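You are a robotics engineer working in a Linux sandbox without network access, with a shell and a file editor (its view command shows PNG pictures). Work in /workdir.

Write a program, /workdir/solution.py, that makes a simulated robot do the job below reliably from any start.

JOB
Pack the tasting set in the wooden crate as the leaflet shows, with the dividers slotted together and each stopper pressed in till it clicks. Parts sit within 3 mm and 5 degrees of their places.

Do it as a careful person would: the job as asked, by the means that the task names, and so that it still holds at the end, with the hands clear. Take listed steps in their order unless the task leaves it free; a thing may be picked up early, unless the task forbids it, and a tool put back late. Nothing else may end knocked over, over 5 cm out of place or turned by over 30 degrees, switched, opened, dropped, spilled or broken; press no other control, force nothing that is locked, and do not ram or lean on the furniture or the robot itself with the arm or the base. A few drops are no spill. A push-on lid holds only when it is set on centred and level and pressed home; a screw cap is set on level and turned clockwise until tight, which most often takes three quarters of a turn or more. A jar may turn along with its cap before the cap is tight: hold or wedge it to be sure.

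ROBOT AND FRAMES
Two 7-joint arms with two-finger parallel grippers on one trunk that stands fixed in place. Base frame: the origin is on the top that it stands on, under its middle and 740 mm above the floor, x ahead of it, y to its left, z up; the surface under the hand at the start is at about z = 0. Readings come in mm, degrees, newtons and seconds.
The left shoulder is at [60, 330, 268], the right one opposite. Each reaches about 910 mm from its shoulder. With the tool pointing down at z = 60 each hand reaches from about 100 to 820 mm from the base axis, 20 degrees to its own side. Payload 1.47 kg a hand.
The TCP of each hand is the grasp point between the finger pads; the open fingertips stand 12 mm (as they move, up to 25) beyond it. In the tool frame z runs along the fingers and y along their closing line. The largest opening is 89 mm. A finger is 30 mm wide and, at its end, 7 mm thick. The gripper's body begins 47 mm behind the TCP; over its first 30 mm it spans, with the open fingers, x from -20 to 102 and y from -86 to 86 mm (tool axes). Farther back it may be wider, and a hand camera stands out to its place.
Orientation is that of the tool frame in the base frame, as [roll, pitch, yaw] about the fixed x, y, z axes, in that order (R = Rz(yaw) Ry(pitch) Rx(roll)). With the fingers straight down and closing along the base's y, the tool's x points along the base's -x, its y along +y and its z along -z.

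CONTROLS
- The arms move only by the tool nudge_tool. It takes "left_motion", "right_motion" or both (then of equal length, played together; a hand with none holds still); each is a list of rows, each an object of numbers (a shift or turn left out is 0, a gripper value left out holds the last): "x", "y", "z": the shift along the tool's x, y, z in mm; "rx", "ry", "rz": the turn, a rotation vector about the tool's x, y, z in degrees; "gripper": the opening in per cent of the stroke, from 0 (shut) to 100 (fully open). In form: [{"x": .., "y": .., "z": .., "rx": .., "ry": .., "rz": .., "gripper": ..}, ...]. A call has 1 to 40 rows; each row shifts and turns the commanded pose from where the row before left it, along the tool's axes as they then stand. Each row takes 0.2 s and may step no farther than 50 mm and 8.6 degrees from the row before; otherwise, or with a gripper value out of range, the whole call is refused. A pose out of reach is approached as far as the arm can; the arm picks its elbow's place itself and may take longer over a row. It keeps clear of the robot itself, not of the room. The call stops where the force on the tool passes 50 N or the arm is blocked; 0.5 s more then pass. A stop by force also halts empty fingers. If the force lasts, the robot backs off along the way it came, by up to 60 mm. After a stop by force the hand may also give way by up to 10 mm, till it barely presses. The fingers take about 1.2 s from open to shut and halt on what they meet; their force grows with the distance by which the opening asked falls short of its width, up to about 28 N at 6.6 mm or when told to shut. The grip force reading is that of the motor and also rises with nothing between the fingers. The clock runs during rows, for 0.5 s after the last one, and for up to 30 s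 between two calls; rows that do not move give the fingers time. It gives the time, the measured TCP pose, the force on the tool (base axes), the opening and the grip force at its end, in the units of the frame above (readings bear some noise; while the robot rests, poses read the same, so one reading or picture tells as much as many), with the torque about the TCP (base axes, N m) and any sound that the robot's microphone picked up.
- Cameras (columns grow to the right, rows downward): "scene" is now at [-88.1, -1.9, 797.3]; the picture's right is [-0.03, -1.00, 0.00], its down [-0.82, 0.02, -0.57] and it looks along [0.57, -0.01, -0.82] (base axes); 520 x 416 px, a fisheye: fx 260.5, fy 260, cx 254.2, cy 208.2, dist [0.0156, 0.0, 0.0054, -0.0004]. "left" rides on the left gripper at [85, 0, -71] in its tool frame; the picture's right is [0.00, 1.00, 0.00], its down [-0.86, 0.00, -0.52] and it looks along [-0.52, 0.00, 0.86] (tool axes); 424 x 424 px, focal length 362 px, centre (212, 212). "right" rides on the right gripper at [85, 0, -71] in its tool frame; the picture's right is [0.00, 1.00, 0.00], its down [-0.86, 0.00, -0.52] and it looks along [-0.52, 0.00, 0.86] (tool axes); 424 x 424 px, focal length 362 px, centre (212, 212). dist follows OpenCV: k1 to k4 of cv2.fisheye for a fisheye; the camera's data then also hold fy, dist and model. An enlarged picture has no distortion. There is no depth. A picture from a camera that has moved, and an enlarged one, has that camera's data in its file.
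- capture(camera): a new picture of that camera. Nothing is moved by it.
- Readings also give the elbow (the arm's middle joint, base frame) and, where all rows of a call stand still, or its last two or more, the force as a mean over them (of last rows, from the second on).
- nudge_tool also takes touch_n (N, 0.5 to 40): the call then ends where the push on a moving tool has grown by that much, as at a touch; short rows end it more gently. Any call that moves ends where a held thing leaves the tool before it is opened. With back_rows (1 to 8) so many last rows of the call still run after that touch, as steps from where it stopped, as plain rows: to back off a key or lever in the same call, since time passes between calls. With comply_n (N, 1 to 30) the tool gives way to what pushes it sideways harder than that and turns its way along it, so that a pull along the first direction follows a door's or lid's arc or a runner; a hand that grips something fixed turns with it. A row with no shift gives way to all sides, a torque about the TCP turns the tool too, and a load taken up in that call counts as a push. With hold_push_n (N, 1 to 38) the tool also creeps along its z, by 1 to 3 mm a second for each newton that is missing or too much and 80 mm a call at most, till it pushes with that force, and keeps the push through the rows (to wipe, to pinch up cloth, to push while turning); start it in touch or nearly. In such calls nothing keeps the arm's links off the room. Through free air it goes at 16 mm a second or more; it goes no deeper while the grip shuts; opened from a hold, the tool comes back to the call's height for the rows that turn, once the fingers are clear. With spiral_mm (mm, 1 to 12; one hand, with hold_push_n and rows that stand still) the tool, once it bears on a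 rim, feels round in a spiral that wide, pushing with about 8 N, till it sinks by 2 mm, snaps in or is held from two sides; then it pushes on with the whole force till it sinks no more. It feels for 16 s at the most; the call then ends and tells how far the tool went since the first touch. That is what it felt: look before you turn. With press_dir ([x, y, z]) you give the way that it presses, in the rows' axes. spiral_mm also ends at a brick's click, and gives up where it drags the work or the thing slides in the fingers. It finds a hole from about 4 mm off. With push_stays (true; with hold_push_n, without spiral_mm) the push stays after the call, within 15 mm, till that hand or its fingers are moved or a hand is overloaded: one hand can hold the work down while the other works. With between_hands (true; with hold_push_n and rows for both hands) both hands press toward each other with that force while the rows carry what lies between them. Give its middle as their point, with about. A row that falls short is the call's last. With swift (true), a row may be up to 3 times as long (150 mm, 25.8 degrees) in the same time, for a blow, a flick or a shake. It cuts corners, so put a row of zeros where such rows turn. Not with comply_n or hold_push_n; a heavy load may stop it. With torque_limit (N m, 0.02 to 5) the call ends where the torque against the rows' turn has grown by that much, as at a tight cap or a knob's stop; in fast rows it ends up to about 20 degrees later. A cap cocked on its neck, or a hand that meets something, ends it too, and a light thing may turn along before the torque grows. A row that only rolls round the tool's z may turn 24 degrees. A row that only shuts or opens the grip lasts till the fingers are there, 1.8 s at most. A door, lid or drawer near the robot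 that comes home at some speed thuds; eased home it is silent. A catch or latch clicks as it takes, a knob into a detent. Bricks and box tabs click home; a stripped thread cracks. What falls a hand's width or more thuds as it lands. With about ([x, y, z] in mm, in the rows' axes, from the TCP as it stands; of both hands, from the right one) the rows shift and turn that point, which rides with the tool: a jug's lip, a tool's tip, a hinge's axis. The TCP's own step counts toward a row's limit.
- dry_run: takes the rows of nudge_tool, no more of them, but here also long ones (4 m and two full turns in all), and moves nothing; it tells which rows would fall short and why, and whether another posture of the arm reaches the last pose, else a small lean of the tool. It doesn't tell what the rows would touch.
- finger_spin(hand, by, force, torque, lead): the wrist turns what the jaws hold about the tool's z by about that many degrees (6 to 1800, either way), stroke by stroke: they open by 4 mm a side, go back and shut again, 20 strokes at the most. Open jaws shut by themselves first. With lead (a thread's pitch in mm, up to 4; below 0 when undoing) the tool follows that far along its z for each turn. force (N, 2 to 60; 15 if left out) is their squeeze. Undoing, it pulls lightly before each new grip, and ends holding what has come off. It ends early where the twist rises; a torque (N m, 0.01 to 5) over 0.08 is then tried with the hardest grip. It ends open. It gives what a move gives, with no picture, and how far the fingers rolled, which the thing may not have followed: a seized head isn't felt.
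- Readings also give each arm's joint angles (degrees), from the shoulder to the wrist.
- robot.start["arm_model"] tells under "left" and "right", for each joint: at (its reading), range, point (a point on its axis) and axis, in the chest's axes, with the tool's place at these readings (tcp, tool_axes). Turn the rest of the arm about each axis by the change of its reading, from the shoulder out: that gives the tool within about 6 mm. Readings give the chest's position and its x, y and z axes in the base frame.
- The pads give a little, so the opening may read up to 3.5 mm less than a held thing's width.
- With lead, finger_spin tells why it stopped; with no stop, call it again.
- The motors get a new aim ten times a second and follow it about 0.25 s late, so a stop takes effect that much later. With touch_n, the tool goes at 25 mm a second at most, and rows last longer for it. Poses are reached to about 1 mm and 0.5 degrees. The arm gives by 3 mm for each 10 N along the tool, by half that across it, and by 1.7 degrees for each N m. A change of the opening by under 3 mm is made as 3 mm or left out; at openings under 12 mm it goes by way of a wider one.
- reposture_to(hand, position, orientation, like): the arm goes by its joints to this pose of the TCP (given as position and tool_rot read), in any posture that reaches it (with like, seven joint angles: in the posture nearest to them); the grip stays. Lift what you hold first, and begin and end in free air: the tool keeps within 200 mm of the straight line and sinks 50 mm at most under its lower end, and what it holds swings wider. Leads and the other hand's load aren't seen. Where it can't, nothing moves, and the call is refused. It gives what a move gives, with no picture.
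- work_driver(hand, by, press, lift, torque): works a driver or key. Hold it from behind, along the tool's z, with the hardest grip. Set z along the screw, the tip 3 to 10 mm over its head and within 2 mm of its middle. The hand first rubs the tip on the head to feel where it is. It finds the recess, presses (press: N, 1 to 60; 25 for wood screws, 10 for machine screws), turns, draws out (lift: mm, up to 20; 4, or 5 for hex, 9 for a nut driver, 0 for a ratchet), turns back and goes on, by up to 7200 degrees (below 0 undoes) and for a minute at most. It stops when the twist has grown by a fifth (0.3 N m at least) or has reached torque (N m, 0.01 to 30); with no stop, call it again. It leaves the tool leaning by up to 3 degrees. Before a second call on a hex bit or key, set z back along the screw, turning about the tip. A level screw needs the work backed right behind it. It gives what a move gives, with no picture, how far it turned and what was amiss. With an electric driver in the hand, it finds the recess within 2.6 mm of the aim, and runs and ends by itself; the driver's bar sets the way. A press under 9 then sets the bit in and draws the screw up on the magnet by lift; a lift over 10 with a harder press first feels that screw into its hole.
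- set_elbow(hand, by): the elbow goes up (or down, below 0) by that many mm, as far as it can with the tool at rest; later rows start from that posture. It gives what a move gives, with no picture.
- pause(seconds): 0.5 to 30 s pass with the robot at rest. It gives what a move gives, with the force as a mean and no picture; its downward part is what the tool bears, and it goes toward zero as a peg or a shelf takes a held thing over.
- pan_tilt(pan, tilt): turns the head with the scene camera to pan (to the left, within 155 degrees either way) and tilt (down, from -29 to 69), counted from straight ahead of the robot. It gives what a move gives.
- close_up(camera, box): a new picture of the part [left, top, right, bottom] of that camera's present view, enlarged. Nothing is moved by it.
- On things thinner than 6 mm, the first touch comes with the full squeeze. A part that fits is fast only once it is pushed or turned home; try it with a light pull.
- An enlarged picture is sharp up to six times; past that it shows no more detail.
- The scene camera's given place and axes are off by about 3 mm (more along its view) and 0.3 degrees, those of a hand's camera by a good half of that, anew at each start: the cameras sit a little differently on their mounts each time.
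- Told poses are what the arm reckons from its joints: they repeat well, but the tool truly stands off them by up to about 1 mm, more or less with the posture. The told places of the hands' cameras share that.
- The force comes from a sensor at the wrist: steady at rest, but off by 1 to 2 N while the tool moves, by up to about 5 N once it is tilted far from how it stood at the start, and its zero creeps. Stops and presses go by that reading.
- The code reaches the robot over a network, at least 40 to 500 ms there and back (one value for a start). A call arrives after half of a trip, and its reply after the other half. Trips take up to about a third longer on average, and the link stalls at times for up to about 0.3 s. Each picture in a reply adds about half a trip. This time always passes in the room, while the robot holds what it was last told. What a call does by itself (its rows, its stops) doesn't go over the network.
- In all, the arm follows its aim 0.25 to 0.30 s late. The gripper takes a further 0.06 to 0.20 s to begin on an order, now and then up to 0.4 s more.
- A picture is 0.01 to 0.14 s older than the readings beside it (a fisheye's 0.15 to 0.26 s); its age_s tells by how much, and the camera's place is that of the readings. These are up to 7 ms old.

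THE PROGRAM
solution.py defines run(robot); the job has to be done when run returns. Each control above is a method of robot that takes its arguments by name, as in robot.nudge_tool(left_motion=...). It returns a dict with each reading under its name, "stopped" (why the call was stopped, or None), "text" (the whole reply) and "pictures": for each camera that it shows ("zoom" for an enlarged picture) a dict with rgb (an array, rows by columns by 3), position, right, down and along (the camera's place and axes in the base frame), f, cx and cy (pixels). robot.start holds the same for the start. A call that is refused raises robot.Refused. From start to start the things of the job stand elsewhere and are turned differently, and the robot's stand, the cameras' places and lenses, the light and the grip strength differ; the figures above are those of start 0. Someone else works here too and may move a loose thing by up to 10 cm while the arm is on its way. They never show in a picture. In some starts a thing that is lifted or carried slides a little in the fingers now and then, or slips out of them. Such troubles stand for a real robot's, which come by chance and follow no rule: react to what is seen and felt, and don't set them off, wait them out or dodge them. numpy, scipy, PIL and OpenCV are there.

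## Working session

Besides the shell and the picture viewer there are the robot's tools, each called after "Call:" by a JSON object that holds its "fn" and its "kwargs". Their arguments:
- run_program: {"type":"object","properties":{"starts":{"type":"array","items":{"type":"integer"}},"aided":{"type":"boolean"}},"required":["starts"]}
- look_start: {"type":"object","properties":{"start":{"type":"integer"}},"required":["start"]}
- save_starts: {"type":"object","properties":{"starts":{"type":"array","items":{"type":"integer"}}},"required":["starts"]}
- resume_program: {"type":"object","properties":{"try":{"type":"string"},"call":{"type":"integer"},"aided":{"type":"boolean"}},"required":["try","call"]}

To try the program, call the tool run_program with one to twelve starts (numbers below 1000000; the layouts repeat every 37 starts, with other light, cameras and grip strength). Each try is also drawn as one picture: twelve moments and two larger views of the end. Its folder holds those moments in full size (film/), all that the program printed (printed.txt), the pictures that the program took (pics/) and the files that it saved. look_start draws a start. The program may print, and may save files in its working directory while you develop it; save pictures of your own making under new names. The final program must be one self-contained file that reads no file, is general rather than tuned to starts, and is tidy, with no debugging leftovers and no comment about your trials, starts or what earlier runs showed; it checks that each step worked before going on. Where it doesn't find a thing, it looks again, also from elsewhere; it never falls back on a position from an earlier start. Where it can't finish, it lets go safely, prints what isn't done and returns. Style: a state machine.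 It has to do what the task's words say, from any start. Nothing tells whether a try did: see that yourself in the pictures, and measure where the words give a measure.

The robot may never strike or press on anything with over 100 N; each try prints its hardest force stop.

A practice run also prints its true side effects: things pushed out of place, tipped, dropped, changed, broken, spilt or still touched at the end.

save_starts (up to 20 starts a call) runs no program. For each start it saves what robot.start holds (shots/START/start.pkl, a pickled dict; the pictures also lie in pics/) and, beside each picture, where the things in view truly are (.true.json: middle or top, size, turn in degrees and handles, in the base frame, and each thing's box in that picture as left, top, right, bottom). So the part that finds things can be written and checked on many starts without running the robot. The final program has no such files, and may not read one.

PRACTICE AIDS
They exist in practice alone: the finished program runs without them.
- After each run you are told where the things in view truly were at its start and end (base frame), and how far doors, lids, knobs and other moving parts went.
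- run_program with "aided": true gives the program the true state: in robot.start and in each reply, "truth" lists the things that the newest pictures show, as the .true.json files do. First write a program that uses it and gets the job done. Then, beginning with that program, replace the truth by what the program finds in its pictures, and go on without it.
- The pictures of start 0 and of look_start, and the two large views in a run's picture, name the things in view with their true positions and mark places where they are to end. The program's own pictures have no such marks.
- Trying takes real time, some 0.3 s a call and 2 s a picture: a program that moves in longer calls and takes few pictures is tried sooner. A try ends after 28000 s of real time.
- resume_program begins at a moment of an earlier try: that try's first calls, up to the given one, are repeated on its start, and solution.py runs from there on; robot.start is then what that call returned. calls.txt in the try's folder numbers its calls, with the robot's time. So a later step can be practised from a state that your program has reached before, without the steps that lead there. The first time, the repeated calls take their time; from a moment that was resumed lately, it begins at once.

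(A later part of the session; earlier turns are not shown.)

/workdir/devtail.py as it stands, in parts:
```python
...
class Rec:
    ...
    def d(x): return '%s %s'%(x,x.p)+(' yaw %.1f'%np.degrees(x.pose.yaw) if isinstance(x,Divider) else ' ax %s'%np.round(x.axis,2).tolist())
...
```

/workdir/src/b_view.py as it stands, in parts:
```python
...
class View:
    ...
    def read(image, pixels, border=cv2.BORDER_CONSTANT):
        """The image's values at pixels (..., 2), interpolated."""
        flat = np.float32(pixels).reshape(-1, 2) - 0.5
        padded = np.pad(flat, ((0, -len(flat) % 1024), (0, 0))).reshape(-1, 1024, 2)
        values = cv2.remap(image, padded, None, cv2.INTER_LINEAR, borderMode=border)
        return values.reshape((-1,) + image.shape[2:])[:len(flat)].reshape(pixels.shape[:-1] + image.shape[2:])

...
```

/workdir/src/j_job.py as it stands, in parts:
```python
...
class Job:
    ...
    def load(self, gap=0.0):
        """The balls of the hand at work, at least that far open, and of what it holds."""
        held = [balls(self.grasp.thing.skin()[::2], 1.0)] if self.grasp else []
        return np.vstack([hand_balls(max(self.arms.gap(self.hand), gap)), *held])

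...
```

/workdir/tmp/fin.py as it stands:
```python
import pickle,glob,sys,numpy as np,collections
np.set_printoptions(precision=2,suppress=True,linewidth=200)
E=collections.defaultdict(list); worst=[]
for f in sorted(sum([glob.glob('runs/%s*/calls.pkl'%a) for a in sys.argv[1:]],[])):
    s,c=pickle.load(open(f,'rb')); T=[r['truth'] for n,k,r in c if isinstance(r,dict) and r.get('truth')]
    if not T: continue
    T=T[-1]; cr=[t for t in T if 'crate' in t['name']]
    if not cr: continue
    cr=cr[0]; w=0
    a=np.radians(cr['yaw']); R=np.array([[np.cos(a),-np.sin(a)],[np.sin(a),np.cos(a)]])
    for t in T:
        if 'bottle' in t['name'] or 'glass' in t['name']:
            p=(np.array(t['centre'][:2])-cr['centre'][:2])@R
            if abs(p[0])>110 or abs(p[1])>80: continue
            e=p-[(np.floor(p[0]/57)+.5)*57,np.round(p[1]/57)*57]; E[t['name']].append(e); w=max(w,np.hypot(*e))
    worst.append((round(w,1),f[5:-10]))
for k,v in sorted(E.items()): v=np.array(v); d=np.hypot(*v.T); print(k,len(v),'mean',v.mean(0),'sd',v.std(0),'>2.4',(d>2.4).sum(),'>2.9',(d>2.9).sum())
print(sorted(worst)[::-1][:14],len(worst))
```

```bash
cd /workdir && cat src/j_job.py | sed -n 1,470p
```

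```text
# ---------------------------------------------------------------- the job

def camera_pose(x, y, z, yaw, dip):
    """The tool pose with the hand's camera at this place, looking that way (in degrees)."""
    R = tool_down(rad(yaw), rad(dip) - CAMERA_DIP)
    return Pose(np.array([x, y, z]) - R @ CAMERA_AT, R)


PARKED = {"left": Pose(np.array([-130.0, 750, 330]), tool_down(rad(30))),
          "right": Pose(np.array([150.0, -760, 350]), tool_down(rad(-150)))}
HEAD_POSES = [(-3, 62), (-15, 55), (12, 68)]
TOURS = [[camera_pose(*row) for row in rows] for rows in (
    [(220, -600, 430, 90, 65), (620, -330, 430, 180, 68), (540, -20, 430, 180, 72), (330, 130, 430, 180, 68),
     (330, -130, 430, 180, 68), (400, -420, 430, 180, 72)],
    [(480, -560, 430, 120, 66), (330, -330, 430, -10, 64), (330, -20, 430, -20, 62), (260, 230, 430, -90, 62),
     (200, -120, 430, -110, 64)])]
SWING_HEIGHT = 290.0    # the arm changes its posture no lower than this
BERTH = 30.0            # is given to the other arm, as a moving hand cuts corners
CRATE_FIT = 0.25        # the score of a crate that is really there
CENTRED = 2.0           # a solid farther than this from its place is set in again
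SEARCH = 1.6 * np.array([0 * X, 0 * X, X, -X, Y, -Y])    # how the aim is varied when a thing doesn't go in
MOST_TROUBLES, MOST_TRIES, MOST_STATES = 25, 24, 1200


class Job:
    """The state machine. Each state is a method that gives the next one."""

    def __init__(self, robot):
        self.robot, self.world, self.arms = robot, World(), Arms(robot)
        self.eyes, self.planner = Eyes(robot, self.arms), Planner(self.world, self.arms)
        self.hand = None        # the one at work; the other is parked
        self.plan = None
        self.place = None       # where in the crate the plan leads, if it does
        self.grasp = None       # how a thing is held, if one is
        self.waiting = None     # and how the other hand holds it, during a hand-over
        self.strays = []        # dividers, where they were lost or found fallen
        self.exit = None        # the pose to back off to, while the fingers are among things
        self.views = []         # of the whole table, from the last survey
        self.tries = Counter()
        self.troubles = 0
        self.reviewed = self.crate_doubted = False

    def run(self):
        state = self.begin
        for _ in range(MOST_STATES):
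            try:
                state = state()
            except Exception as trouble:        # also a call that is refused, or a fit that comes to nothing
                print(f"Trouble in state {state.__name__}: {trouble}")
                self.troubles += 1
                state = self.recover if self.troubles < MOST_TROUBLES else None
            if state is None:
                break
        self.finish()

    # ------------------------------------------------------------ moving

    def load(self, gap=0.0):
        """The balls of the hand at work, at least that far open, and of what it holds."""
        held = [balls(self.grasp.thing.skin()[::2], 1.0)] if self.grasp else []
        return np.vstack([hand_balls(max(self.arms.gap(self.hand), gap)), *held])

    def try_travel(self, pose, q=None, gap=None, floor=None):
        """Go to a pose, over all that is on the table; tells whether there was a way."""
        hand, arms = self.hand, self.arms
        load = self.load(gap or 0)
        if q is None:
            q = posture(hand, pose.p, pose.R)[0]
        if flip_of(q) != flip_of(arms.joints(hand)) and not self.flip_wrist(q, gap):
            return False
        for attempt in range(2):
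            path = (self.planner.route(hand, pose, q, load, floor or self.world.skyline())
                    or self.planner.route(hand, pose, q, load, RIM + 8))
            hindrance = arms.hindrance(hand, path) if path else "no route"
            if not hindrance:
                arms.move(hand, path, 35.0 if self.grasp else 45.0, gap=gap)
                arms.raise_elbow(hand, q)
                arms.reach(hand, pose)
                arms.rest()
                return True
            if attempt or flip_of(q) or "no clear posture" in hindrance:
                return False
            self.straighten()

    def straighten(self):
        """Rise, and take up the plain posture there, unless that means a wide swing close to the shoulder."""
        hand, arms = self.hand, self.arms
        high = arms.tool(hand).at_height(max(arms.tool(hand).p[2], SWING_HEIGHT))
        if arms.hindrance(hand, [high]):
            return
        arms.move(hand, [high])
        q, short = posture(hand, high.p, high.R)
        swing = np.abs(q - arms.joints(hand)).max()
        if short < 1 and rad(5) < swing < rad(200 if dist(high.p[:2], shoulder(hand)[:2]) > 280 else 60):
            arms.reposture(hand, q)

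    def flip_wrist(self, q, gap):
        """Flip the wrist, or flip it back, as that posture has it: high up, and well away from the shoulder."""
        hand, flips = self.hand, (flip_of(self.arms.joints(self.hand)), flip_of(q))
        near = Pose(*forward(hand, q if flip_of(q) else self.arms.joints(hand))[:2])
        x, y, _ = near.p - shoulder(hand)
        outward = heading(np.clip(math.atan2(y, x), -rad(45), rad(45)))
        for twist, (reach, rise) in product((180, 120, 240), ((300, 0), (360, 50))):
            high = Pose(shoulder(hand) + reach * outward, tool_down(near.yaw + rad(twist)))
            high = high.at_height(SWING_HEIGHT + rise)
            (first, short), (second, also_short) = (posture(hand, high.p, high.R, flip) for flip in flips)
            if max(short, also_short) < 1 and (flip_of(first), flip_of(second)) == flips:
                if self.try_travel(high, first, gap) and self.arms.reposture(hand, second):
                    return True
        return False

    def work_free(self):
        """Leave a pose from which no route leads on: upward, if need be aslant and with the tool turned."""
        hand, tool = self.hand, self.arms.tool(self.hand)
        outward, load = unit((tool.p - shoulder(hand)) * [1, 1, 0]), self.load()
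        for rise, aside, twist in product((140, 70, 20), (0, 90, -90, 180), (0, 30, -30)):
            shift = min(rise, SWING_HEIGHT + 50 - tool.p[2]) * Z + 70 * about_z(rad(aside)) @ outward
            goal = Pose(tool.p + shift, about_z(rad(twist)) @ tool.R)
            room = [self.world.clearance(*carried(load, pose.p, pose.R))
                    for pose in map(tool.towards, [goal] * 8, np.linspace(0, 1, 8))]
            if min(room) > min(room[0], 8) - 1 and not self.arms.hindrance(hand, [goal]):
                self.arms.move(hand, [goal], 18.0)
                return

    def travel(self, pose, q=None, gap=None, floor=None):
        if not self.try_travel(pose, q, gap, floor):
            raise Trouble("no way leads there")

    def park(self, floor=None):
        q = posture(self.hand, PARKED[self.hand].p, PARKED[self.hand].R)[0]
        way = PARKED[self.hand], q, None if self.grasp else STROKE, floor
        if not self.try_travel(*way):
            self.work_free()
            self.travel(*way)
        if np.abs(self.arms.joints(self.hand) - q).max() > rad(20):
            self.arms.reposture(self.hand, q)

    def use(self, hand):
        if self.hand not in (None, hand):
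            self.park()
        self.hand = hand

    def approach(self, station, gap=None):
        """Go to a station's backed-off pose; tells whether the arm got there and can go on in. If not, it parks."""
        if (self.try_travel(station.above, station.q, gap)
                and not self.arms.hindrance(self.hand, [station.pose, station.pose.shifted(-8 * Z)])):
            return True
        self.planner.failed[self.hand] += [station.pose] * 2
        self.park()
        return False

    def is_at(self, pose):
        tool = self.arms.tool(self.hand)
        return dist(tool.p, pose.p) < 14 and tool.angle_to(pose) < rad(18)

    def go_in(self, station, pose, touch=5.0):
        """Go from a station's backed-off pose to a pose on its way; tells whether something was felt before."""
        hand, arms = self.hand, self.arms
        arms.reach(hand, station.above)
        self.exit = station.above
        return arms.move(hand, [pose], 10.0, touch) or arms.reach(hand, pose, touch)

    def feel_along(self, way, length, touch):
        """Go that way till something is felt, and ease off; gives how far the tool went."""
        hand, arms = self.hand, self.arms
        start, unloaded = arms.tool(hand), arms.force(hand)
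        if arms.move(hand, [start.shifted(length * way)], 2.0, touch):
            arms.rest()
        gone, push = (arms.tool(hand).p - start.p) @ way, (unloaded - arms.force(hand)) @ way
        if push > 2:
            arms.shift(hand, [(1 - push) / GIVE * way])
        return gone

    def sink_to(self, z, touch):
        """Feel straight down; gives how far above the height z the tool was stopped."""
        height = self.arms.tool(self.hand).p[2] - z
        return height - self.feel_along(-Z, height + 7, touch)

    def lower(self, station, sink, touch=4.0):
        """Go down till something is felt, about sink below a station; gives how far above that it was."""
        z = station.pose.p[2] - sink
        if self.go_in(station, station.pose.shifted(7 * Z), touch):
            return self.arms.tool(self.hand).p[2] - z
        return self.sink_to(z, touch)

    def back_off(self):
        if self.exit is not None:
            self.arms.move(self.hand, [self.exit], 18.0)
            self.arms.reach(self.hand, self.exit)
            self.arms.rest()
            self.exit = None

    def let_go(self):
        grasp, self.grasp = self.grasp, None
        self.arms.grip(self.hand, max(grasp.opening - 2, 0))
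        self.back_off()

    def change_hands(self):
        """Go on with the other hand, while this one stays where it is."""
        hand, arms = self.hand, self.arms
        load = [balls(self.grasp.thing.moved(arms.tool(hand)).skin())] if self.grasp else []
        limb = limb_balls(hand, arms.joints(hand), arms.gap(hand))
        self.world.other_arm = np.vstack([limb, *load]) + [0, 0, 0, BERTH]
        self.hand, self.grasp, self.waiting = OTHER[hand], self.waiting, self.grasp

    # ------------------------------------------------------------ looking

    def shots_from(self, poses):
        shots = [self.eyes.shoot(self.hand) for pose in poses if self.try_travel(pose, gap=STROKE)]
        if not shots:
            raise Trouble("the camera can't be brought there")
        return shots

    def views_around(self, point, half, count):
        """Close views of a point from different sides, one after the other."""
        tried, taken = [], []
        while len(taken) < count and (pose := self.planner.viewpoint(self.hand, point, tried, taken)):
            tried.append(pose)
            if self.try_travel(pose, gap=STROKE):
                taken.append(pose)
                yield self.eyes.look(self.hand, point, half)

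    def close_views(self, solid):
        return list(self.views_around(solid.p, 4 * solid.shape.half, 3))

    def identify(self, views, sure, region=TABLE):
        """Find the solids that are still to be packed, beyond those that are sure."""
        world = self.world
        for view in views:
            view.hide(world.leaflet.out([x * X + up * LEAFLET_UP for x in (-200, 200) for up in (15, LEAFLET_LENGTH)]))
        finder = Finder(views, world.ground, region, [solid for solid in world.loose if solid not in sure])
        for solid in world.contents() + sure:
            finder.explain(solid)
        world.loose = list(sure)
        for colour in (*reversed(COLOURS), "brown"):
            world.loose += finder.find([shape for shape, tint in world.unseen().elements() if tint == colour], colour)

    def find_near(self, solid):
        """Find a solid that was left lying, and may have rolled."""
        count = len(self.world.loose)
        self.identify(self.close_views(solid), self.world.loose, (solid.p[:2] - 100, solid.p[:2] + 100))
        if len(self.world.loose) == count:
            raise Trouble(f"the {solid} has rolled away")

    def check_free(self, view, point, but=None):
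        """Make sure that no unknown glass or bottle stands near a point."""
        finder = Finder([view], self.world.ground, (point[:2] - 90, point[:2] + 90))
        for solid in self.world.loose + self.world.contents() + [but] * (but is not None):
            finder.explain(solid, 6.0)
        for colour in COLOURS:
            for stranger in finder.next([GLASS, BOTTLE], colour).values():
                if stranger.fit > GOOD_FIT and showing(view, stranger)[0] > 0.6:
                    raise Trouble(f"a {stranger} has been put near by")

    def find_again(self, thing):
        """Fit a thing anew, from the hand that is about to take it."""
        view = self.eyes.look(self.hand)
        if isinstance(thing, Divider) and thing.fallen:
            views = self.world.hide_known_edges([view, self.eyes.look("scene", thing.middle, 170)], thing)
            seen, value = fit_fallen(views, thing, 2 * np.eye(3)[:2], rad(1) * Z[None])
            if value < FALLEN_FIT:
                raise Trouble(f"the fallen {thing} isn't seen where it was")
            return seen
        if isinstance(thing, Divider):
            near, value = fit_divider([view], thing)
            far, far_value = fit_divider([self.eyes.look("scene", thing.p, 170)], thing)
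            if max(value, far_value) < DIVIDER_FIT:
                raise Trouble(f"the {thing} isn't seen where it was")
            along = np.median(near.pose.into([thing.p, near.p, far.p])[:, 0])
            return replace(near, pose=near.pose.shifted(along * near.pose.R[:, 0])) if value > DIVIDER_FIT else thing
        views = [self.eyes.look(self.hand, thing.p, 40)] if thing.shape is STOPPER else [view]
        seen, value = track(views, thing, self.world.ground)
        if value < (SEEN_FIT if dist(seen.p, thing.p) < 3.5 else GOOD_FIT):
            seen, value = track([self.eyes.look("scene", thing.p, 110)], thing, self.world.ground)
            if value < SEEN_FIT or dist(seen.p, thing.p) > 3:
                self.planner.failed[self.hand].append(self.plan.pick.pose)
                raise Trouble(f"the {thing} isn't seen where it was")
            seen = thing
        self.check_free(view, thing.p, seen)
        return seen

    def sight_grasp(self, view):
        """Feel that the thing is still held, and see whether a solid has slid down between the pads."""
        tool, thing = self.arms.tool(self.hand), self.grasp.thing
        if abs(self.arms.gap(self.hand) - self.grasp.width) > min(5, 0.6 * self.grasp.width):
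            raise Trouble(f"the {thing} is no longer held as it was")
        if isinstance(thing, Solid):
            solid, closing = thing.moved(tool), tool.R[:, 1]
            views = [self.eyes.look(self.hand, solid.p, 28)] if solid.shape is STOPPER else [view]
            unmoved = fit_solid(views, solid, 0.6 * tool.R.T, rad(1) * closing)[1]
            slid, value = fit_solid(views, solid, 5 * unit(closing[2] * closing - Z), [], (4.0, 2.0, 0.7))
            if dist(slid.p, solid.p) > 3 and value > max(unmoved + 0.12, GOOD_FIT):
                self.grasp = replace(self.grasp, thing=slid.moved(tool.inverse()))

    def crate_views(self, views):
        """The views, without what lies over the crate."""
        things = self.world.contents() + ([self.grasp.thing.moved(self.arms.tool(self.hand))] if self.grasp else [])
        views = [copy(view) for view in views]
        for view in views:
            view.free = view.free.copy()
            for thing in things:
                skin = thing.skin()
                view.hide(skin[skin[:, 2] > RIM - 5])
        return views

    def sight_crate(self, view):
        """Fit the crate anew; tells whether it is where it was. If it seems not, the arm makes way for a look."""
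        world, edges = self.world, grid_edges(self.world.seated)
        near, scene = self.crate_views([view, self.eyes.look("scene", world.crate.p, 250)])
        clearest = scene if scene.sees(world.crate.out(edges[:, :3])).mean() > 0.15 else near
        crate, value = fit_crate([clearest], world.crate, edges=edges)
        if value < CRATE_FIT or dist(crate.p, world.crate.p) > 4:
            if self.crate_doubted:      # a clear look has only just confirmed it
                self.crate_doubted = False
                return True
            self.park(RIM + 2 * BOTTLE.half)
            crate, value = find_crate([self.eyes.look("scene", world.crate.p, 300)])
            if value < CRATE_FIT:
                raise Trouble("the crate can't be seen")
            self.crate_doubted, world.crate = dist(crate.p, world.crate.p) < 3, crate
            return False
        if near.sees(crate.out(edges[:, :3])).mean() > 0.2:
            seen = fit_crate([near], crate, (3, 1.5, 0.8), edges)[0]
            if self.grasp and isinstance(self.grasp.thing, Divider):       # it hides much
                crate = crate.towards(seen, 0.25)
            else:
                seen = refine_crate(near, seen, grid_edges(DIVIDER_SEATS[:2]))     # the short dividers have more play
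                crate, view.pose = seen.at_height(MAT_TOP), view.pose.shifted((MAT_TOP - seen.p[2]) * Z)
        self.crate_doubted, world.crate = False, crate
        return True

    def sight_packed(self, views, place):
        """The solid in a place of the crate, in the crate's frame, if it shows. A stopper tells where its bottle is."""
        world = self.world
        solid = world.packed.get(place, place).moved(world.crate)
        shown = stopper_on(solid, place in world.pressed) if place in world.corked else solid
        seen, value = fit_solid(views, shown, 3 * np.eye(3)[:2], [], (0.8, 0.7), RIM, samples=250)
        if value > SEEN_FIT and dist(world.crate.into(seen.p)[:2], place.p[:2]) < 9:
            return replace(solid, p=solid.p + seen.p - shown.p).moved(world.crate.inverse())
        return None

    def measure(self, view, place):
        if self.grasp:
            view.hide(self.grasp.thing.moved(self.arms.tool(self.hand)).skin())
        self.world.packed[place] = self.sight_packed([view], place) or self.world.packed[place]

    def inspect(self, place):
        """Measure a solid in the crate from the hand that stands over it."""
        view, self.reviewed = self.eyes.look(self.hand), False
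        self.sight_crate(view)
        self.measure(view, place)

    def is_centred(self, place, within=CENTRED):
        return dist(self.world.packed[place].p, place.p) < within or self.tries["centre", place] > 3

    # ------------------------------------------------------------ states: taking stock

    def begin(self):
        for hand in SIDE:
            self.hand = hand
            self.park(275.0)
        self.hand = None
        return self.survey

    def survey(self):
        """Find the crate and what stands around it with the scene camera."""
        world, eyes = self.world, self.eyes
        self.use(None)
        for pan, tilt in HEAD_POSES:
            eyes.turn_head(pan, tilt)
            scene = eyes.calibrate([eyes.shoot("scene", np.array([320.0, y, 0]), 350) for y in (230, -240)])
            (world.crate, crate_fit), (world.mat, mat_fit) = find_crate(scene), find_mat(scene)
            if crate_fit > CRATE_FIT and mat_fit > 0.1:
                break
        else:
            raise Trouble("the crate can't be found")
        world.leaflet = find_leaflet(scene, world.mat)[0]
        self.use("right")
        views = eyes.calibrate(self.shots_from(TOURS[0]))
        world.mat = fit_mat(views, world.mat)[0]
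        world.crate = fit_crate(self.crate_views(views), world.crate, (5, 2.5, 0.8), grid_edges(world.seated))[0]
        if eyes.correction is None:
            eyes.correction = register(scene, world.crate, world.mat)
            for view in scene:
                view.pose = eyes.correction @ view.pose
        self.views = views + scene
        world.leaflet, world.stand = find_leaflet(self.views, world.mat)[0], find_stand(self.views, world.mat)[0]
        cloth = find_cloth(self.views)
        world.cloth = cKDTree(cloth) if len(cloth) else None
        return self.take_stock

    def take_stock(self):
        """Find the bottles, stoppers and glasses; look closer at doubtful ones, and from elsewhere for missing ones."""
        world, views, inspected = self.world, self.views, []
        for place in world.places_for(Solid(STOPPER, "brown", Z, Z)):      # a stopper may have slipped into a bottle
            _, value = fit_solid(views, stopper_on(world.packed[place].moved(world.crate)), np.eye(3)[:2], [])
            if value > GOOD_FIT and self.tries["press", place] < 2:
                world.corked.add(place)
        known = [solid for solid in world.loose if solid.fit > GOOD_FIT]
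        fits = [track(views, solid, world.ground) for solid in known]
        sure = [seen for solid, (seen, value) in zip(known, fits) if value > GOOD_FIT and dist(seen.p, solid.p) < 2]
        self.identify(views, sure)
        for place in BOTTLE_PLACES + GLASS_PLACES:      # and another thing into its cell
            if place not in world.packed and (place.shape, place.colour) in world.unseen() and not world.free_seats():
                seen = self.sight_packed(views, place)
                if seen and all(dist(solid.p, world.crate.out(seen.p)) > 20 for solid in world.loose):
                    world.packed[place] = seen
        if world.unseen():
            views += [self.eyes.develop(shot) for shot in self.shots_from(TOURS[1])]
            self.identify(views, sure)
        for _ in range(2):
            doubtful = [solid for solid in world.loose if solid not in sure
                        and (solid.shape is STOPPER or solid.fit < GOOD_FIT)
                        and all(dist(solid.p, other.p) > 20 for other in inspected)]
            if doubtful:
                for solid in sorted(doubtful, key=lambda solid: solid.p[1]):
                    views += self.close_views(solid)
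                inspected += doubtful
                doubtful += [solid for solid in world.loose for other in doubtful      # and their look-alikes
                             if solid.colour == other.colour and solid.shape is not other.shape]
                self.identify(views, [solid for solid in world.loose if solid not in doubtful])
        for solid in list(world.loose):
            for place in world.places_for(solid):
                if solid.tilt < rad(10) and dist(world.crate.into(solid.p), place.p) < 10:
                    world.loose.remove(solid)
                    world.packed[place] = replace(place, p=np.append(world.crate.into(solid.p)[:2], place.p[2]))
        self.reviewed = False
        return self.find_rack if world.free_seats() else self.choose

    def find_rack(self):
        """Find the dividers in the rack. One that is missing there may have slipped into its seat."""
        world = self.world
        self.use("left")
        x, y, _ = world.mat.out(RACK_AT)
        views = [self.eyes.look("scene", np.array([x, y, 30]), 220)]
        poses = camera_pose(x, y - 125, 275, 90, 62), camera_pose(x - 110, y, 300, 10, 66)
        views += self.eyes.calibrate(self.shots_from(poses))
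        world.rack = find_rails(views, world.mat)
        world.dividers = find_dividers(views, world.rack, [seat.length for seat in world.free_seats()])
        if not world.missing_lengths():
            return self.choose
        self.park()
        view = self.eyes.look("scene", world.crate.p, 220)
        for seat in world.free_seats():
            if shows_seated(view, seat.moved(world.crate)) and self.tries["tamp", seat] < 3:
                self.place = seat
                return self.tamp_divider
        return self.find_fallen

    def find_fallen(self):
        """Look for a divider that has left the rack: where one was last lost or seen, and from rack to crate."""
        world, length, searched, fits = self.world, self.world.missing_lengths()[0], [], []
        carry_way = [world.rack.towards(world.crate, part) for part in (0, 0.5, 1)]
        for pose in [stray.pose for stray in self.strays[:-4:-1]] + carry_way:
            point = np.append(pose.p[:2], 30)
            if all(dist(point, other) > 60 for other in searched) and all(value < 2 * FALLEN_FIT for _, value in fits):
                views = world.hide_known_edges([self.eyes.look("scene", point, 220), *self.views_around(point, 190, 3)])
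                fits.append(search_fallen(views, Divider(length, pose), world.support_distance, self.troubles))
                searched.append(point)
        divider, value = max(fits, key=lambda fit: fit[1])
        if value < max(1, 1.75 - 0.25 * self.tries["search"]) * FALLEN_FIT:     # a doubtful one only after more looks
            self.tries["search"] += 1
            raise Trouble("a divider can't be found")
        world.dividers.append(divider)
        if value > 2 * FALLEN_FIT:
            self.strays.append(divider)
        return self.choose
```

```bash
cd /workdir && cat src/j_job.py | sed -n 470,914p
```

```text
    # ------------------------------------------------------------ states: choosing

    def goal(self, place, thing):
        """Where the held thing is brought for a place, and how far it then still goes down."""
        crate = self.world.crate
        if isinstance(thing, Divider):
            return replace(place, pose=crate @ place.pose.shifted(48 * Z)), 48.0
        sink = 10.0 if thing.shape is STOPPER else 1.0
        bottle = place if self.tries["seat", place] % 3 == 1 else self.world.packed.get(place)
        goal = (stopper_on(bottle) if thing.shape is STOPPER else place).moved(crate)
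        return replace(goal, p=goal.p + sink * Z), sink

    def divider_rank(self, divider, seat):
        """Fallen dividers come first, then those with few neighbours, then those near the left arm."""
        neighbours = sum(dist(divider.p, other.p) < 1.3 * RACK_PITCH for other in self.world.dividers)
        reaches = (dist(p, shoulder("left")) for p in (divider.p, self.world.crate.out(seat.p)))
        return not divider.fallen, neighbours, *reaches

    def solid_rank(self, solid):
        """Solids on the crate come first, then those that stand, then those near the crate."""
        return solid.p[2] < RIM, solid.tilt > rad(10), dist(solid.p, self.world.crate.p)

    def hopeful_places(self, solid):
        return [place for place in self.world.places_for(solid) if self.tries["take", place, solid.shape] < MOST_TRIES]

    def choose(self):
        """Plan the leaflet's next step."""
        world = self.world
        if seats := world.free_seats():
            options = [(divider, seat) for divider, seat in product(world.dividers, seats)
                       if divider.length == seat.length == seats[0].length]
            return self.plan_for(sorted(options, key=lambda option: self.divider_rank(*option)))
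        for place in world.packed:
            if place in world.corked - world.pressed and self.tries["press", place] < 8:
                self.place = place
                return self.press_stopper
            if not self.is_centred(place):
                self.place = place
                return self.centre
        for shape in (BOTTLE, STOPPER, GLASS):
            solids = sorted((solid for solid in world.loose if solid.shape is shape), key=self.solid_rank)
            if options := [(solid, place) for solid in solids for place in self.hopeful_places(solid)[:1]]:
                return self.plan_for(options)
        return None if self.reviewed else self.review

    def plan_for(self, options):
        """Take the first of these things that can be brought to its place, or nearer; else clear the way to one."""
        for thing, place in options:
            goal = self.goal(place, thing)[0]
            plan = self.planner.best_plan(thing, [(0, [goal])] + self.planner.resting_goals(thing))
            if plan is None and isinstance(thing, Divider) and thing.fallen:
                plan = self.planner.rescue_plan(thing, goal)
            if plan:
                self.plan, self.place = plan, place if plan.put.target is goal else None
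                self.tries["take", place, getattr(thing, "shape", None)] += 1
                return self.take
        for thing, place in options:
            if self.tries["drag", place] < 3:
                self.plan, self.place = self.planner.shift_plan(thing, self.goal(place, thing)[0]), None
                if self.plan:
                    self.tries["drag", place] += 1
                    return self.take
        for thing, place in options:
            for other in sorted(self.world.loose, key=lambda other: dist(other.p, thing.p))[1:4]:
                if dist(other.p, thing.p) < 170 and self.tries["clear", thing] < 3:
                    if plan := self.planner.best_plan(other, self.planner.resting_goals(other, thing)):
                        self.plan, self.place = plan, None
                        self.tries["clear", thing] += 1
                        return self.take
        for thing, place in options:
            self.tries["take", place, getattr(thing, "shape", None)] += MOST_TRIES // 3
        self.planner.failed = {hand: [] for hand in SIDE}
        raise Trouble("nothing of this step can be reached")

    # ------------------------------------------------------------ states: moving a thing

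    def take(self):
        plan, world = self.plan, self.world
        self.use(plan.hand)
        if not self.approach(plan.pick, plan.grasp.opening):
            return self.choose
        things = world.dividers if isinstance(plan.pick.target, Divider) else world.loose
        index = things.index(plan.pick.target)
        things[index] = thing = self.find_again(plan.pick.target)
        pick = plan.pick = self.planner.station(self.hand, [thing], plan.grasp, thing, 0.0, slanted=True)
        if pick is None:
            return self.choose
        if not self.is_at(pick.above):
            return self.take
        del things[index]
        if plan.grasp.width == 0:
            return self.push
        self.seize(pick, plan.grasp)
        if isinstance(thing, Divider):
            self.exit = pick.pose.shifted(BACK_OFF * Z)
        if plan.dragged:
            return self.drag
        self.back_off()
        self.sight_grasp(self.eyes.look(self.hand))
        return self.hand_over if plan.handed else self.carry

    def seize(self, pick, grasp):
        """Go in and shut the fingers. For the edges of a divider, the fingertips go on down to what it lies on."""
        arms, thing = self.arms, pick.target
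        if self.go_in(pick, pick.pose, 2.5 if grasp.edgewise else 5.0):
            arms.shift(self.hand, [6 * unit(pick.way)])
            if dist(arms.tool(self.hand).p, pick.pose.p) > 4:
                self.planner.failed[self.hand].append(pick.pose)
                raise Trouble(f"the fingers met something on their way to the {thing}")
        if grasp.edgewise:
            self.feel_along(pick.pose.R[:, 2], 6.0, 2.5)
        arms.grip(self.hand, 0)
        gap = arms.gap(self.hand)
        if gap < 1 or abs(gap - grasp.width + 0.7) > (6.0 if grasp.edgewise or self.waiting else 2.5):
            arms.grip(self.hand, grasp.opening)
            self.planner.failed[self.hand].append(pick.pose)
            raise Trouble(f"the fingers didn't get hold of the {thing}")
        aside = (arms.tool(self.hand).into(thing.p) - grasp.thing.p) * [1, 0, 1]
        self.grasp = replace(grasp, thing=grasp.thing.moved(Pose(aside, np.eye(3))),
                             width=grasp.width if self.waiting else gap)

    def hand_over(self):
        """Hold a divider out, and have the other hand take it by its top."""
        arms, eyes, giver = self.arms, self.eyes, self.hand
        meeting = self.planner.meeting(giver, flip_of(arms.joints(giver)), self.grasp)
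        if meeting is None:
            raise Trouble("the hands can't meet")
        give, take = meeting
        self.travel(give.pose, give.q)
        self.sight_grasp(None)
        divider, grasp = self.grasp.thing.moved(arms.tool(giver)), divider_grasp(self.grasp.thing.length)
        self.change_hands()
        if not self.approach(take, grasp.opening):
            raise Trouble("the hands can't meet")
        views = [eyes.look(giver), eyes.look(self.hand), eyes.look("scene", divider.middle, 170)]
        seen, value = fit_fallen(views, divider, 2 * np.eye(3), arms.tool(giver).R.T * [[rad(2)], [rad(3)], [rad(1)]])
        if value < FALLEN_FIT / 3:
            raise Trouble(f"the {divider} isn't seen in the hand")
        pose = seen.pose @ take.target.pose.inverse() @ take.pose
        self.seize(replace(take, target=seen, pose=pose), grasp)
        self.plan = Plan(self.hand, grasp, self.plan.put, self.plan.put)
        self.change_hands()
        self.exit = give.above
        self.let_go()
        self.change_hands()
        return self.withdraw

    def withdraw(self):
        """End a hand-over: one hand leaves after the other, till only the one that holds the divider is at work."""
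        self.back_off()
        self.park()
        self.change_hands()
        if self.waiting:
            return self.withdraw
        self.world.other_arm = None
        return self.recover if self.plan.handed or not self.grasp else self.carry

    def put_station(self):
        goal = self.goal(self.place, self.grasp.thing)[0] if self.place else self.plan.put.target
        station = self.planner.station(self.hand, [goal], self.grasp, None, 0.0)
        if station is None:
            raise Trouble(f"the {self.grasp.thing} can't be put there as it is held")
        aside = about_z(station.pose.yaw) @ SEARCH[self.tries["seat", self.place] % len(SEARCH)]
        return replace(station, pose=station.pose.shifted(aside))

    def carry(self):
        """Bring the held thing over its goal, and make sure of both."""
        thing = self.grasp.thing
        put = self.put_station()
        if not self.approach(put):
            return self.carry
        view = self.eyes.look(self.hand)
        self.sight_grasp(view)
        if self.place is None:
            self.check_free(view, put.target.p, self.grasp.thing.moved(self.arms.tool(self.hand)))
        elif not self.sight_crate(view):
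            return self.carry
        elif self.place in self.world.packed:
            self.measure(view, self.place)
        self.plan.put = self.put_station()
        if not self.is_at(self.plan.put.above):
            return self.carry
        if self.place is None:
            return self.set_down
        if isinstance(thing, Divider):
            return self.seat_divider
        return self.seat_stopper if thing.shape is STOPPER else self.seat_solid

    def seat(self, tolerance, touch, eases=0):
        """Lower the held thing into its place and let go. Where it catches, press a little and give way to the side."""
        hand, arms, put = self.hand, self.arms, self.plan.put
        sink, unloaded = self.goal(self.place, self.grasp.thing)[1], arms.force(hand)
        height = self.lower(put, sink, touch)
        for _ in range(eases):
            if height > tolerance:
                arms.shift(hand, [-4 * Z])
                arms.shift(hand, [((arms.force(hand) - unloaded) / [2.5, 2.5, GIVE]).clip([-2, -2, 0], [2, 2, 4])])
                height = self.sink_to(put.pose.p[2] - sink, touch)
        if height < tolerance:
            self.let_go()
            return True
        self.back_off()
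        if height > DIVIDER_HEIGHT + 10:
            raise Trouble(f"something is in the way of the {self.grasp.thing}")
        self.tries["seat", self.place] += 1
        if self.tries["seat", self.place] % len(SEARCH) == 0:
            self.tries["take", self.place, getattr(self.grasp.thing, "shape", None)] += MOST_TRIES // 4
            raise Trouble(f"the {self.grasp.thing} doesn't go in")
        return False

    def seat_divider(self):
        return self.tamp_divider if self.seat(12, 5.0, 4) else self.carry

    def seat_solid(self):
        if not self.seat(12, 3.0):
            return self.carry
        self.world.packed[self.place] = self.place
        self.tries["seat", self.place] = 0
        self.inspect(self.place)
        return self.choose

    def seat_stopper(self):
        if not self.seat(6, 3.0):
            return self.carry
        self.world.corked.add(self.place)
        return self.choose

    def set_down(self):
        """Leave the held thing on the table, to take it anew."""
        world, put = self.world, self.plan.put
        thing = put.target
        if isinstance(thing, Divider):
            self.lower(put, 0.0)
            self.let_go()
            return self.survey
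        drop = thing.lowest - world.ground(thing.p[None])[0]
        early = self.lower(put, drop) > drop + (6 if thing.tilt < rad(10) or thing.shape is STOPPER else 3.5)
        self.tries["land"] = self.tries["land"] + 1 if early else 0
        if self.tries["land"] % 2:
            self.planner.failed[self.hand].append(put.pose)
            raise Trouble(f"the {thing} lands on something")
        self.let_go()
        if early:       # at a second spot too: it has turned in the fingers
            return self.survey
        thing = replace(thing, p=thing.p - drop * Z)
        if thing.tilt < rad(10):
            world.loose.append(thing)
        else:
            self.find_near(thing)
        return self.choose

    def drag(self):
        """Draw a held solid along the table, bearing a little of its weight."""
        self.sweep(2.0)
        solid = self.grasp.thing.moved(self.arms.tool(self.hand))
        self.let_go()
        self.find_near(solid)
        return self.choose

    def push(self):
        """Push a fallen divider along with shut fingers."""
        pick = self.plan.pick
        self.planner.failed[self.hand].append(pick.pose)
        if self.go_in(pick, pick.pose, 2.5):
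            self.arms.shift(self.hand, [2 * Z])
        self.sweep(0.0)
        self.strays.append(self.plan.grasp.thing.moved(self.arms.tool(self.hand)))
        self.back_off()
        return self.find_rack

    def sweep(self, lift):
        """Move the tool along the table as far as the plan says, or till something is felt."""
        arms, plan = self.arms, self.plan
        start = arms.tool(self.hand).shifted(lift * Z)
        path = [start, start.shifted((plan.put.pose.p - plan.pick.pose.p) * [1, 1, 0])]
        if not arms.hindrance(self.hand, path):
            arms.move(self.hand, path, 8.0, 8.0)
        self.exit = arms.tool(self.hand).shifted(BACK_OFF * plan.pick.way)

    def centre(self):
        """Lift a solid that stands off the middle of its cell just clear of the floor, and shift it."""
        world, arms, place = self.world, self.arms, self.place
        self.tries["centre", place] += 1
        centred = place.moved(world.crate)
        plan = self.plan = self.planner.best_plan(centred, [(0, [centred])])
        if plan is None:
            return self.choose
        self.use(plan.hand)
        if not self.approach(plan.pick, plan.grasp.opening):
            return self.choose
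        self.inspect(place)
        solid, centred = world.packed[place].moved(world.crate), place.moved(world.crate)
        picks = (self.planner.station(self.hand, [aim], plan.grasp, solid, 0.0) for aim in (solid, centred))
        plan.pick = next(filter(None, picks), None)
        if self.is_centred(place, 0.7 * CENTRED) or plan.pick is None or not self.is_at(plan.pick.above):
            return self.choose
        self.seize(replace(plan.pick, target=solid), plan.grasp)
        tool = arms.tool(self.hand)
        goal = tool.shifted(centred.p - tool.out(self.grasp.thing.p)).at_height(tool.p[2])
        arms.move(self.hand, [tool.shifted(4 * Z)], 4.0)
        arms.reach(self.hand, goal.shifted(4 * Z), 4.0)
        self.sink_to(goal.p[2], 3.0)
        self.exit = goal.shifted(BACK_OFF * Z)
        self.let_go()
        self.inspect(place)
        return self.choose

    # ------------------------------------------------------------ states: pressing

    def station_over(self, top):
        station = self.planner.press_station(self.hand, top)
        if station is None:
            raise Trouble("the fingers can't be brought there")
        return station

    def feel_top(self, top, touch):
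        """Come down on a point with shut fingers; gives how far above it they were stopped."""
        station = self.station_over(top)
        if not self.is_at(station.above):
            self.travel(station.above, station.q)
        self.arms.grip(self.hand, 0)
        return self.lower(station, 0.0, touch)

    def tamp_divider(self):
        """Press a divider home, and feel that its top is level with the rim."""
        world = self.world
        self.tries["tamp", self.place] += 1
        top = world.crate.out(self.place.pose.out(DIVIDER_HEIGHT * Z))
        height = self.feel_top(top, 9.0)
        self.back_off()
        if abs(height) > 2.5:
            raise Trouble(f"the {self.place} isn't in its seat")
        world.seated.append(self.place)
        astray = world.missing_lengths() or any(other.fallen for other in world.dividers)
        return self.find_rack if astray else self.choose

    def press_stopper(self):
        """Press in small steps till it clicks, while keeping the fingers from dragging the bottle."""
        world, arms = self.world, self.arms
        self.tries["press", self.place] += 1
        self.use(self.hand or "right")
        stopper = stopper_on(world.packed[self.place].moved(world.crate))
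        station = self.station_over(stopper.along(STOPPER.half))
        self.travel(station.above, station.q, 40.0)
        self.inspect(self.place)
        stopper, unloaded = stopper_on(world.packed[self.place].moved(world.crate)), arms.force(self.hand)
        height = self.feel_top(stopper.along(STOPPER.half), 3.0)
        if height > 7:
            return self.find_askew
        if height < -4:
            world.corked.remove(self.place)
            raise Trouble("the stopper isn't on its bottle")
        shifts, clicked = [], False
        while not clicked and (push := arms.force(self.hand) - unloaded)[2] < 36 and len(shifts) < 16:
            shifts.append((push / 3).clip(-1, 1) * [1, 1, 0] - 2.5 * Z)
            arms.shift(self.hand, shifts[-1:])
            clicked = "snap" in arms.readings["text"] or "click" in arms.readings["text"]
        arms.shift(self.hand, [-shift for shift in reversed(shifts)])
        self.back_off()
        if clicked:
            world.pressed.add(self.place)
        self.arms.grip(self.hand, 40.0)
        self.inspect(self.place)
        return self.choose

    def find_askew(self):
        """Find how a stopper lies that is on its bottle but not in the neck, to take it anew."""
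        world = self.world
        self.back_off()
        mouth = world.packed[self.place].moved(world.crate).along(BOTTLE.half - 2)
        views = list(self.views_around(mouth + STOPPER.half * Z, 4 * STOPPER.half, 3))
        finder = Finder(views, lambda points, upright=True: np.full(points.shape[:-1], mouth[2]),
                        (mouth[:2] - 25, mouth[:2] + 25))
        world.corked.remove(self.place)
        world.loose += finder.find([STOPPER], "brown")
        return self.choose

    # ------------------------------------------------------------ states: ending and recovering

    def review(self):
        """Look the crate over from several sides."""
        world = self.world
        self.use("right")
        views = []
        for view in self.views_around(world.crate.p + CRATE_HEIGHT * Z, 160, 3):
            self.sight_crate(view)
            view.pose = world.crate.inverse() @ view.pose
            views.append(view)
        if not views:
            raise Trouble("the camera can't be brought to the crate")
        for view in views:
            view.pose = world.crate @ view.pose
        for place in list(world.packed):
            if seen := self.sight_packed(views, place):
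                world.packed[place] = seen
            elif place not in world.corked:
                del world.packed[place]
        self.reviewed = True
        self.tries["review"] += 1
        return self.survey if world.unseen() and self.tries["review"] < 3 else self.choose

    def recover(self):
        """Get the fingers out, put down what they still hold, and look at everything anew."""
        arms = self.arms
        arms.rest()
        if self.grasp and isinstance(self.grasp.thing, Divider):
            self.strays.append(self.grasp.thing.moved(arms.tool(self.hand)))
        if self.grasp and arms.gap(self.hand) < 0.5 * self.grasp.width:
            self.grasp = None
        if self.world.other_arm is not None:
            return self.withdraw
        self.back_off()
        if self.grasp is None:
            return self.survey
        self.place = None
        for station in (self.planner.refuge(self.hand, self.grasp), self.plan.pick):
            if station and self.try_travel(station.above, station.q):
                self.plan.put = station
                return self.set_down
        self.work_free()
        raise Trouble(f"the {self.grasp.thing} can't be put down")

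    def finish(self):
        world = self.world
        try:
            while world.other_arm is not None:
                self.withdraw()
            if self.grasp:
                self.travel(self.plan.pick.above, self.plan.pick.q)
                self.lower(self.plan.pick, 0.0)
                self.let_go()
            self.back_off()
            self.use(None)
        except (Trouble, self.robot.Refused) as trouble:
            print(f"The hand could not be cleared: {trouble}")
        undone = ([f"{seat} not seated" for seat in DIVIDER_SEATS if seat not in world.seated]
                  + [f"{place} not packed" for place in BOTTLE_PLACES + GLASS_PLACES if place not in world.packed]
                  + [f"{place} not centred" for place, solid in world.packed.items() if dist(solid.p, place.p) > 3]
                  + [f"stopper of the {place} not clicked in" for place in BOTTLE_PLACES if place not in world.pressed])
        print("Not done: " + ", ".join(undone) if undone else "The tasting set is packed.")


def run(robot):
    Job(robot).run()
```

```bash
cd /workdir && cat > tmp/bias.py <<'E'
import pickle,glob,sys,re,numpy as np,collections
np.set_printoptions(precision=2,suppress=True,linewidth=200)
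rows=[]
for f in sorted(sum([glob.glob('runs/%s*/calls.pkl'%a) for a in sys.argv[1:]],[])):
    s,c=pickle.load(open(f,'rb')); T=[r['truth'] for n,k,r in c if isinstance(r,dict) and r.get('truth')]
    if not T: continue
    T=T[-1]; cr=[t for t in T if 'crate' in t['name']]
    if not cr: continue
    cr=cr[0]
    a=np.radians(cr['yaw']); R=np.array([[np.cos(a),-np.sin(a)],[np.sin(a),np.cos(a)]])
    log=open(f[:-9]+'log.txt').read()
    i=log.rfind('STATE review')
    if i<0: continue
    L=log[i:]
    for col in ('orange','green','blue'):
        m=re.findall(r'offset %s bottle \[ *(-?[\d.]+) +(-?[\d.]+) *\]'%col,L)
        if not m: continue
        t=[t for t in T if t['name']==col+' bottle']
        if not t: continue
        p=(np.array(t[0]['centre'][:2])-cr['centre'][:2])@R
        e=p-[(np.floor(p[0]/57)+.5)*57,np.round(p[1]/57)*57]
        rows.append((f[5:-10],col,np.array(m[-1],float),e,len(m),cr['yaw']))
M=np.array([r[2] for r in rows]); E=np.array([r[3] for r in rows])
print(len(rows),'measured mean',M.mean(0),'sd',M.std(0),'true mean',E.mean(0),'sd',E.std(0),'diff mean',(M-E).mean(0),'sd',(M-E).std(0))
for col in ('orange','green','blue'):
    k=np.array([r[1]==col for r in rows]); print(col,'measured mean',M[k].mean(0),'true mean',E[k].mean(0),'diff sd',(M-E)[k].std(0))
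for r in sorted(rows,key=lambda r:-np.hypot(*r[3]))[:15]: print(r,np.hypot(*r[3]).round(1))
E
python3 tmp/bias.py 040 041 042 043 044 045 046; python3 tmp/fin.py 042 043 044 045 046; python3 - <<'E'
import pickle
s,c=pickle.load(open('/workdir/runs/046_start240/calls.pkl','rb'))
T=[r['truth'] for n,k,r in c if isinstance(r,dict) and r.get('truth')][-1]
for t in T: print(t)
E
```

```text
164 measured mean [-0.58  0.24] sd [0.7  0.73] true mean [-0.44  0.42] sd [0.78 0.87] diff mean [-0.15 -0.18] sd [0.52 0.51]
orange measured mean [-0.6   0.17] true mean [-0.47  0.38] diff sd [0.49 0.53]
green measured mean [-0.68  0.29] true mean [-0.47  0.39] diff sd [0.49 0.5 ]
blue measured mean [-0.47  0.26] true mean [-0.36  0.5 ] diff sd [0.58 0.49]
('046_start240', 'green', array([-0.4,  1.9]), array([-0.5,  3. ]), 1, -90.0) 3.0
('042_start197', 'orange', array([-1. ,  0.7]), array([-1.5,  2. ]), 1, -90.0) 2.5
('042_start201', 'orange', array([-1.3,  1.5]), array([-1.5,  2. ]), 1, -90.0) 2.5
('045_start231', 'blue', array([-1. ,  1.7]), array([-1.5,  2. ]), 1, -90.0) 2.5
('046_start241', 'green', array([1.1, 1. ]), array([1.5, 2. ]), 1, -90.0) 2.5
('042_start198', 'blue', array([-1.6, -0.2]), array([-2.5,  0. ]), 1, -90.0) 2.5
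('044_start217', 'orange', array([ 1.2, -1.5]), array([ 1.5, -2. ]), 1, -90.0) 2.5
('040_start189', 'orange', array([-0.8,  1.4]), array([-0.5,  2. ]), 1, -90.0) 2.1
('041_start187', 'orange', array([-0.9,  0.9]), array([-0.5,  2. ]), 1, -90.0) 2.1
('043_start215', 'blue', array([-0.6,  1.3]), array([-0.5,  2. ]), 1, -90.0) 2.1
('044_start224', 'orange', array([0.4, 1.2]), array([0.5, 2. ]), 1, -90.0) 2.1
('045_start233', 'blue', array([0.3, 1.3]), array([0.5, 2. ]), 1, -90.0) 2.1
('046_start239', 'blue', array([-0.6,  0.9]), array([-0.5,  2. ]), 1, -90.0) 2.1
('046_start241', 'orange', array([-0.1,  1.3]), array([-0.5,  2. ]), 1, -90.0) 2.1
('046_start243', 'orange', array([-0.9,  0.5]), array([-0.5,  2. ]), 1, -90.0) 2.1
blue bottle 40 mean [-0.41  0.48] sd [0.95 0.86] >2.4 2 >2.9 0
blue shot glass 120 mean [0.14 0.29] sd [0.96 0.78] >2.4 6 >2.9 0
green bottle 40 mean [-0.46  0.33] sd [0.73 0.85] >2.4 2 >2.9 1
green shot glass 120 mean [0.24 0.24] sd [0.95 0.76] >2.4 5 >2.9 1
orange bottle 40 mean [-0.49  0.32] sd [0.76 1.01] >2.4 3 >2.9 0
orange shot glass 40 mean [0.2  0.24] sd [0.75 0.67] >2.4 1 >2.9 0
[(np.float64(3.5), '043_start217'), (np.float64(3.0), '046_start240'), (np.float64(2.7), '044_start224'), (np.float64(2.7), '042_start200'), (np.float64(2.5), '046_start241'), (np.float64(2.5), '045_start231'), (np.float64(2.5), '044_start227'), (np.float64(2.5), '044_start217'), (np.float64(2.5), '043_start247'), (np.float64(2.5), '042_start201'), (np.float64(2.5), '042_start198'), (np.float64(2.5), '042_start197'), (np.float64(2.2), '043_start218'), (np.float64(2.1), '046_start243')] 40
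{'name': 'wooden crate', 'centre': [366.0, 30.0, 35.0], 'size': [245.0, 184.0, 52.0], 'yaw': -90.0, 'tilt': 0, 'foot_top_z': [9.0, 61.0]}
{'name': 'long divider', 'centre': [395.0, 29.0, 38.0], 'size': [231.0, 3.0, 45.0], 'yaw': -90.0, 'tilt': 0, 'foot_top_z': [15.0, 60.0]}
{'name': 'long divider', 'centre': [338.0, 29.0, 38.0], 'size': [231.0, 3.0, 45.0], 'yaw': -90.0, 'tilt': 0, 'foot_top_z': [15.0, 60.0]}
{'name': 'short divider', 'centre': [367.0, 86.0, 38.0], 'size': [166.0, 3.0, 45.0], 'yaw': -180.0, 'tilt': 0, 'foot_top_z': [15.0, 60.0]}
{'name': 'short divider', 'centre': [367.0, 29.0, 38.0], 'size': [166.0, 3.0, 45.0], 'yaw': -180.0, 'tilt': 0, 'foot_top_z': [15.0, 60.0]}
{'name': 'short divider', 'centre': [367.0, -28.0, 38.0], 'size': [166.0, 3.0, 45.0], 'yaw': 180.0, 'tilt': 0, 'foot_top_z': [15.0, 60.0]}
{'name': 'blue bottle', 'centre': [424.0, 116.0, 63.0], 'size': [44.0, 44.0, 95.0], 'yaw': -155.0, 'tilt': 0, 'foot_top_z': [15.0, 110.0]}
{'name': 'blue shot glass', 'centre': [425.0, 59.0, 45.0], 'size': [44.0, 42.0, 60.0], 'yaw': 53.0, 'tilt': 0, 'foot_top_z': [15.0, 75.0]}
{'name': 'blue shot glass', 'centre': [423.0, 3.0, 45.0], 'size': [44.0, 42.0, 60.0], 'yaw': 82.0, 'tilt': 0, 'foot_top_z': [15.0, 75.0]}
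{'name': 'blue shot glass', 'centre': [424.0, -55.0, 45.0], 'size': [44.0, 42.0, 60.0], 'yaw': 162.0, 'tilt': 0, 'foot_top_z': [15.0, 75.0]}
{'name': 'green bottle', 'centre': [369.0, 116.0, 63.0], 'size': [44.0, 44.0, 95.0], 'yaw': -164.0, 'tilt': 0, 'foot_top_z': [15.0, 110.0]}
{'name': 'green shot glass', 'centre': [367.0, -55.0, 45.0], 'size': [44.0, 42.0, 60.0], 'yaw': -34.0, 'tilt': 0, 'foot_top_z': [15.0, 75.0]}
{'name': 'green shot glass', 'centre': [367.0, 58.0, 45.0], 'size': [44.0, 42.0, 60.0], 'yaw': 90.0, 'tilt': 0, 'foot_top_z': [15.0, 75.0]}
{'name': 'green shot glass', 'centre': [367.0, 2.0, 45.0], 'size': [44.0, 42.0, 60.0], 'yaw': 75.0, 'tilt': 0, 'foot_top_z': [15.0, 75.0]}
{'name': 'orange bottle', 'centre': [310.0, 116.0, 63.0], 'size': [44.0, 44.0, 95.0], 'yaw': 56.0, 'tilt': 0, 'foot_top_z': [15.0, 110.0]}
{'name': 'orange shot glass', 'centre': [309.0, 58.0, 45.0], 'size': [44.0, 42.0, 60.0], 'yaw': 75.0, 'tilt': 0, 'foot_top_z': [15.0, 75.0]}
```

```bash
cd /workdir && cp -r src tmp/src_e43 && sed -i 's/^CENTRED = 2.0           #/CENTRED = 1.7           #/' src/j_job.py && grep -n "^CENTRED" src/j_job.py && python3 build.py most=10
```

```text
22:CENTRED = 1.7           # a solid farther than this from its place is set in again
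2961 lines
```

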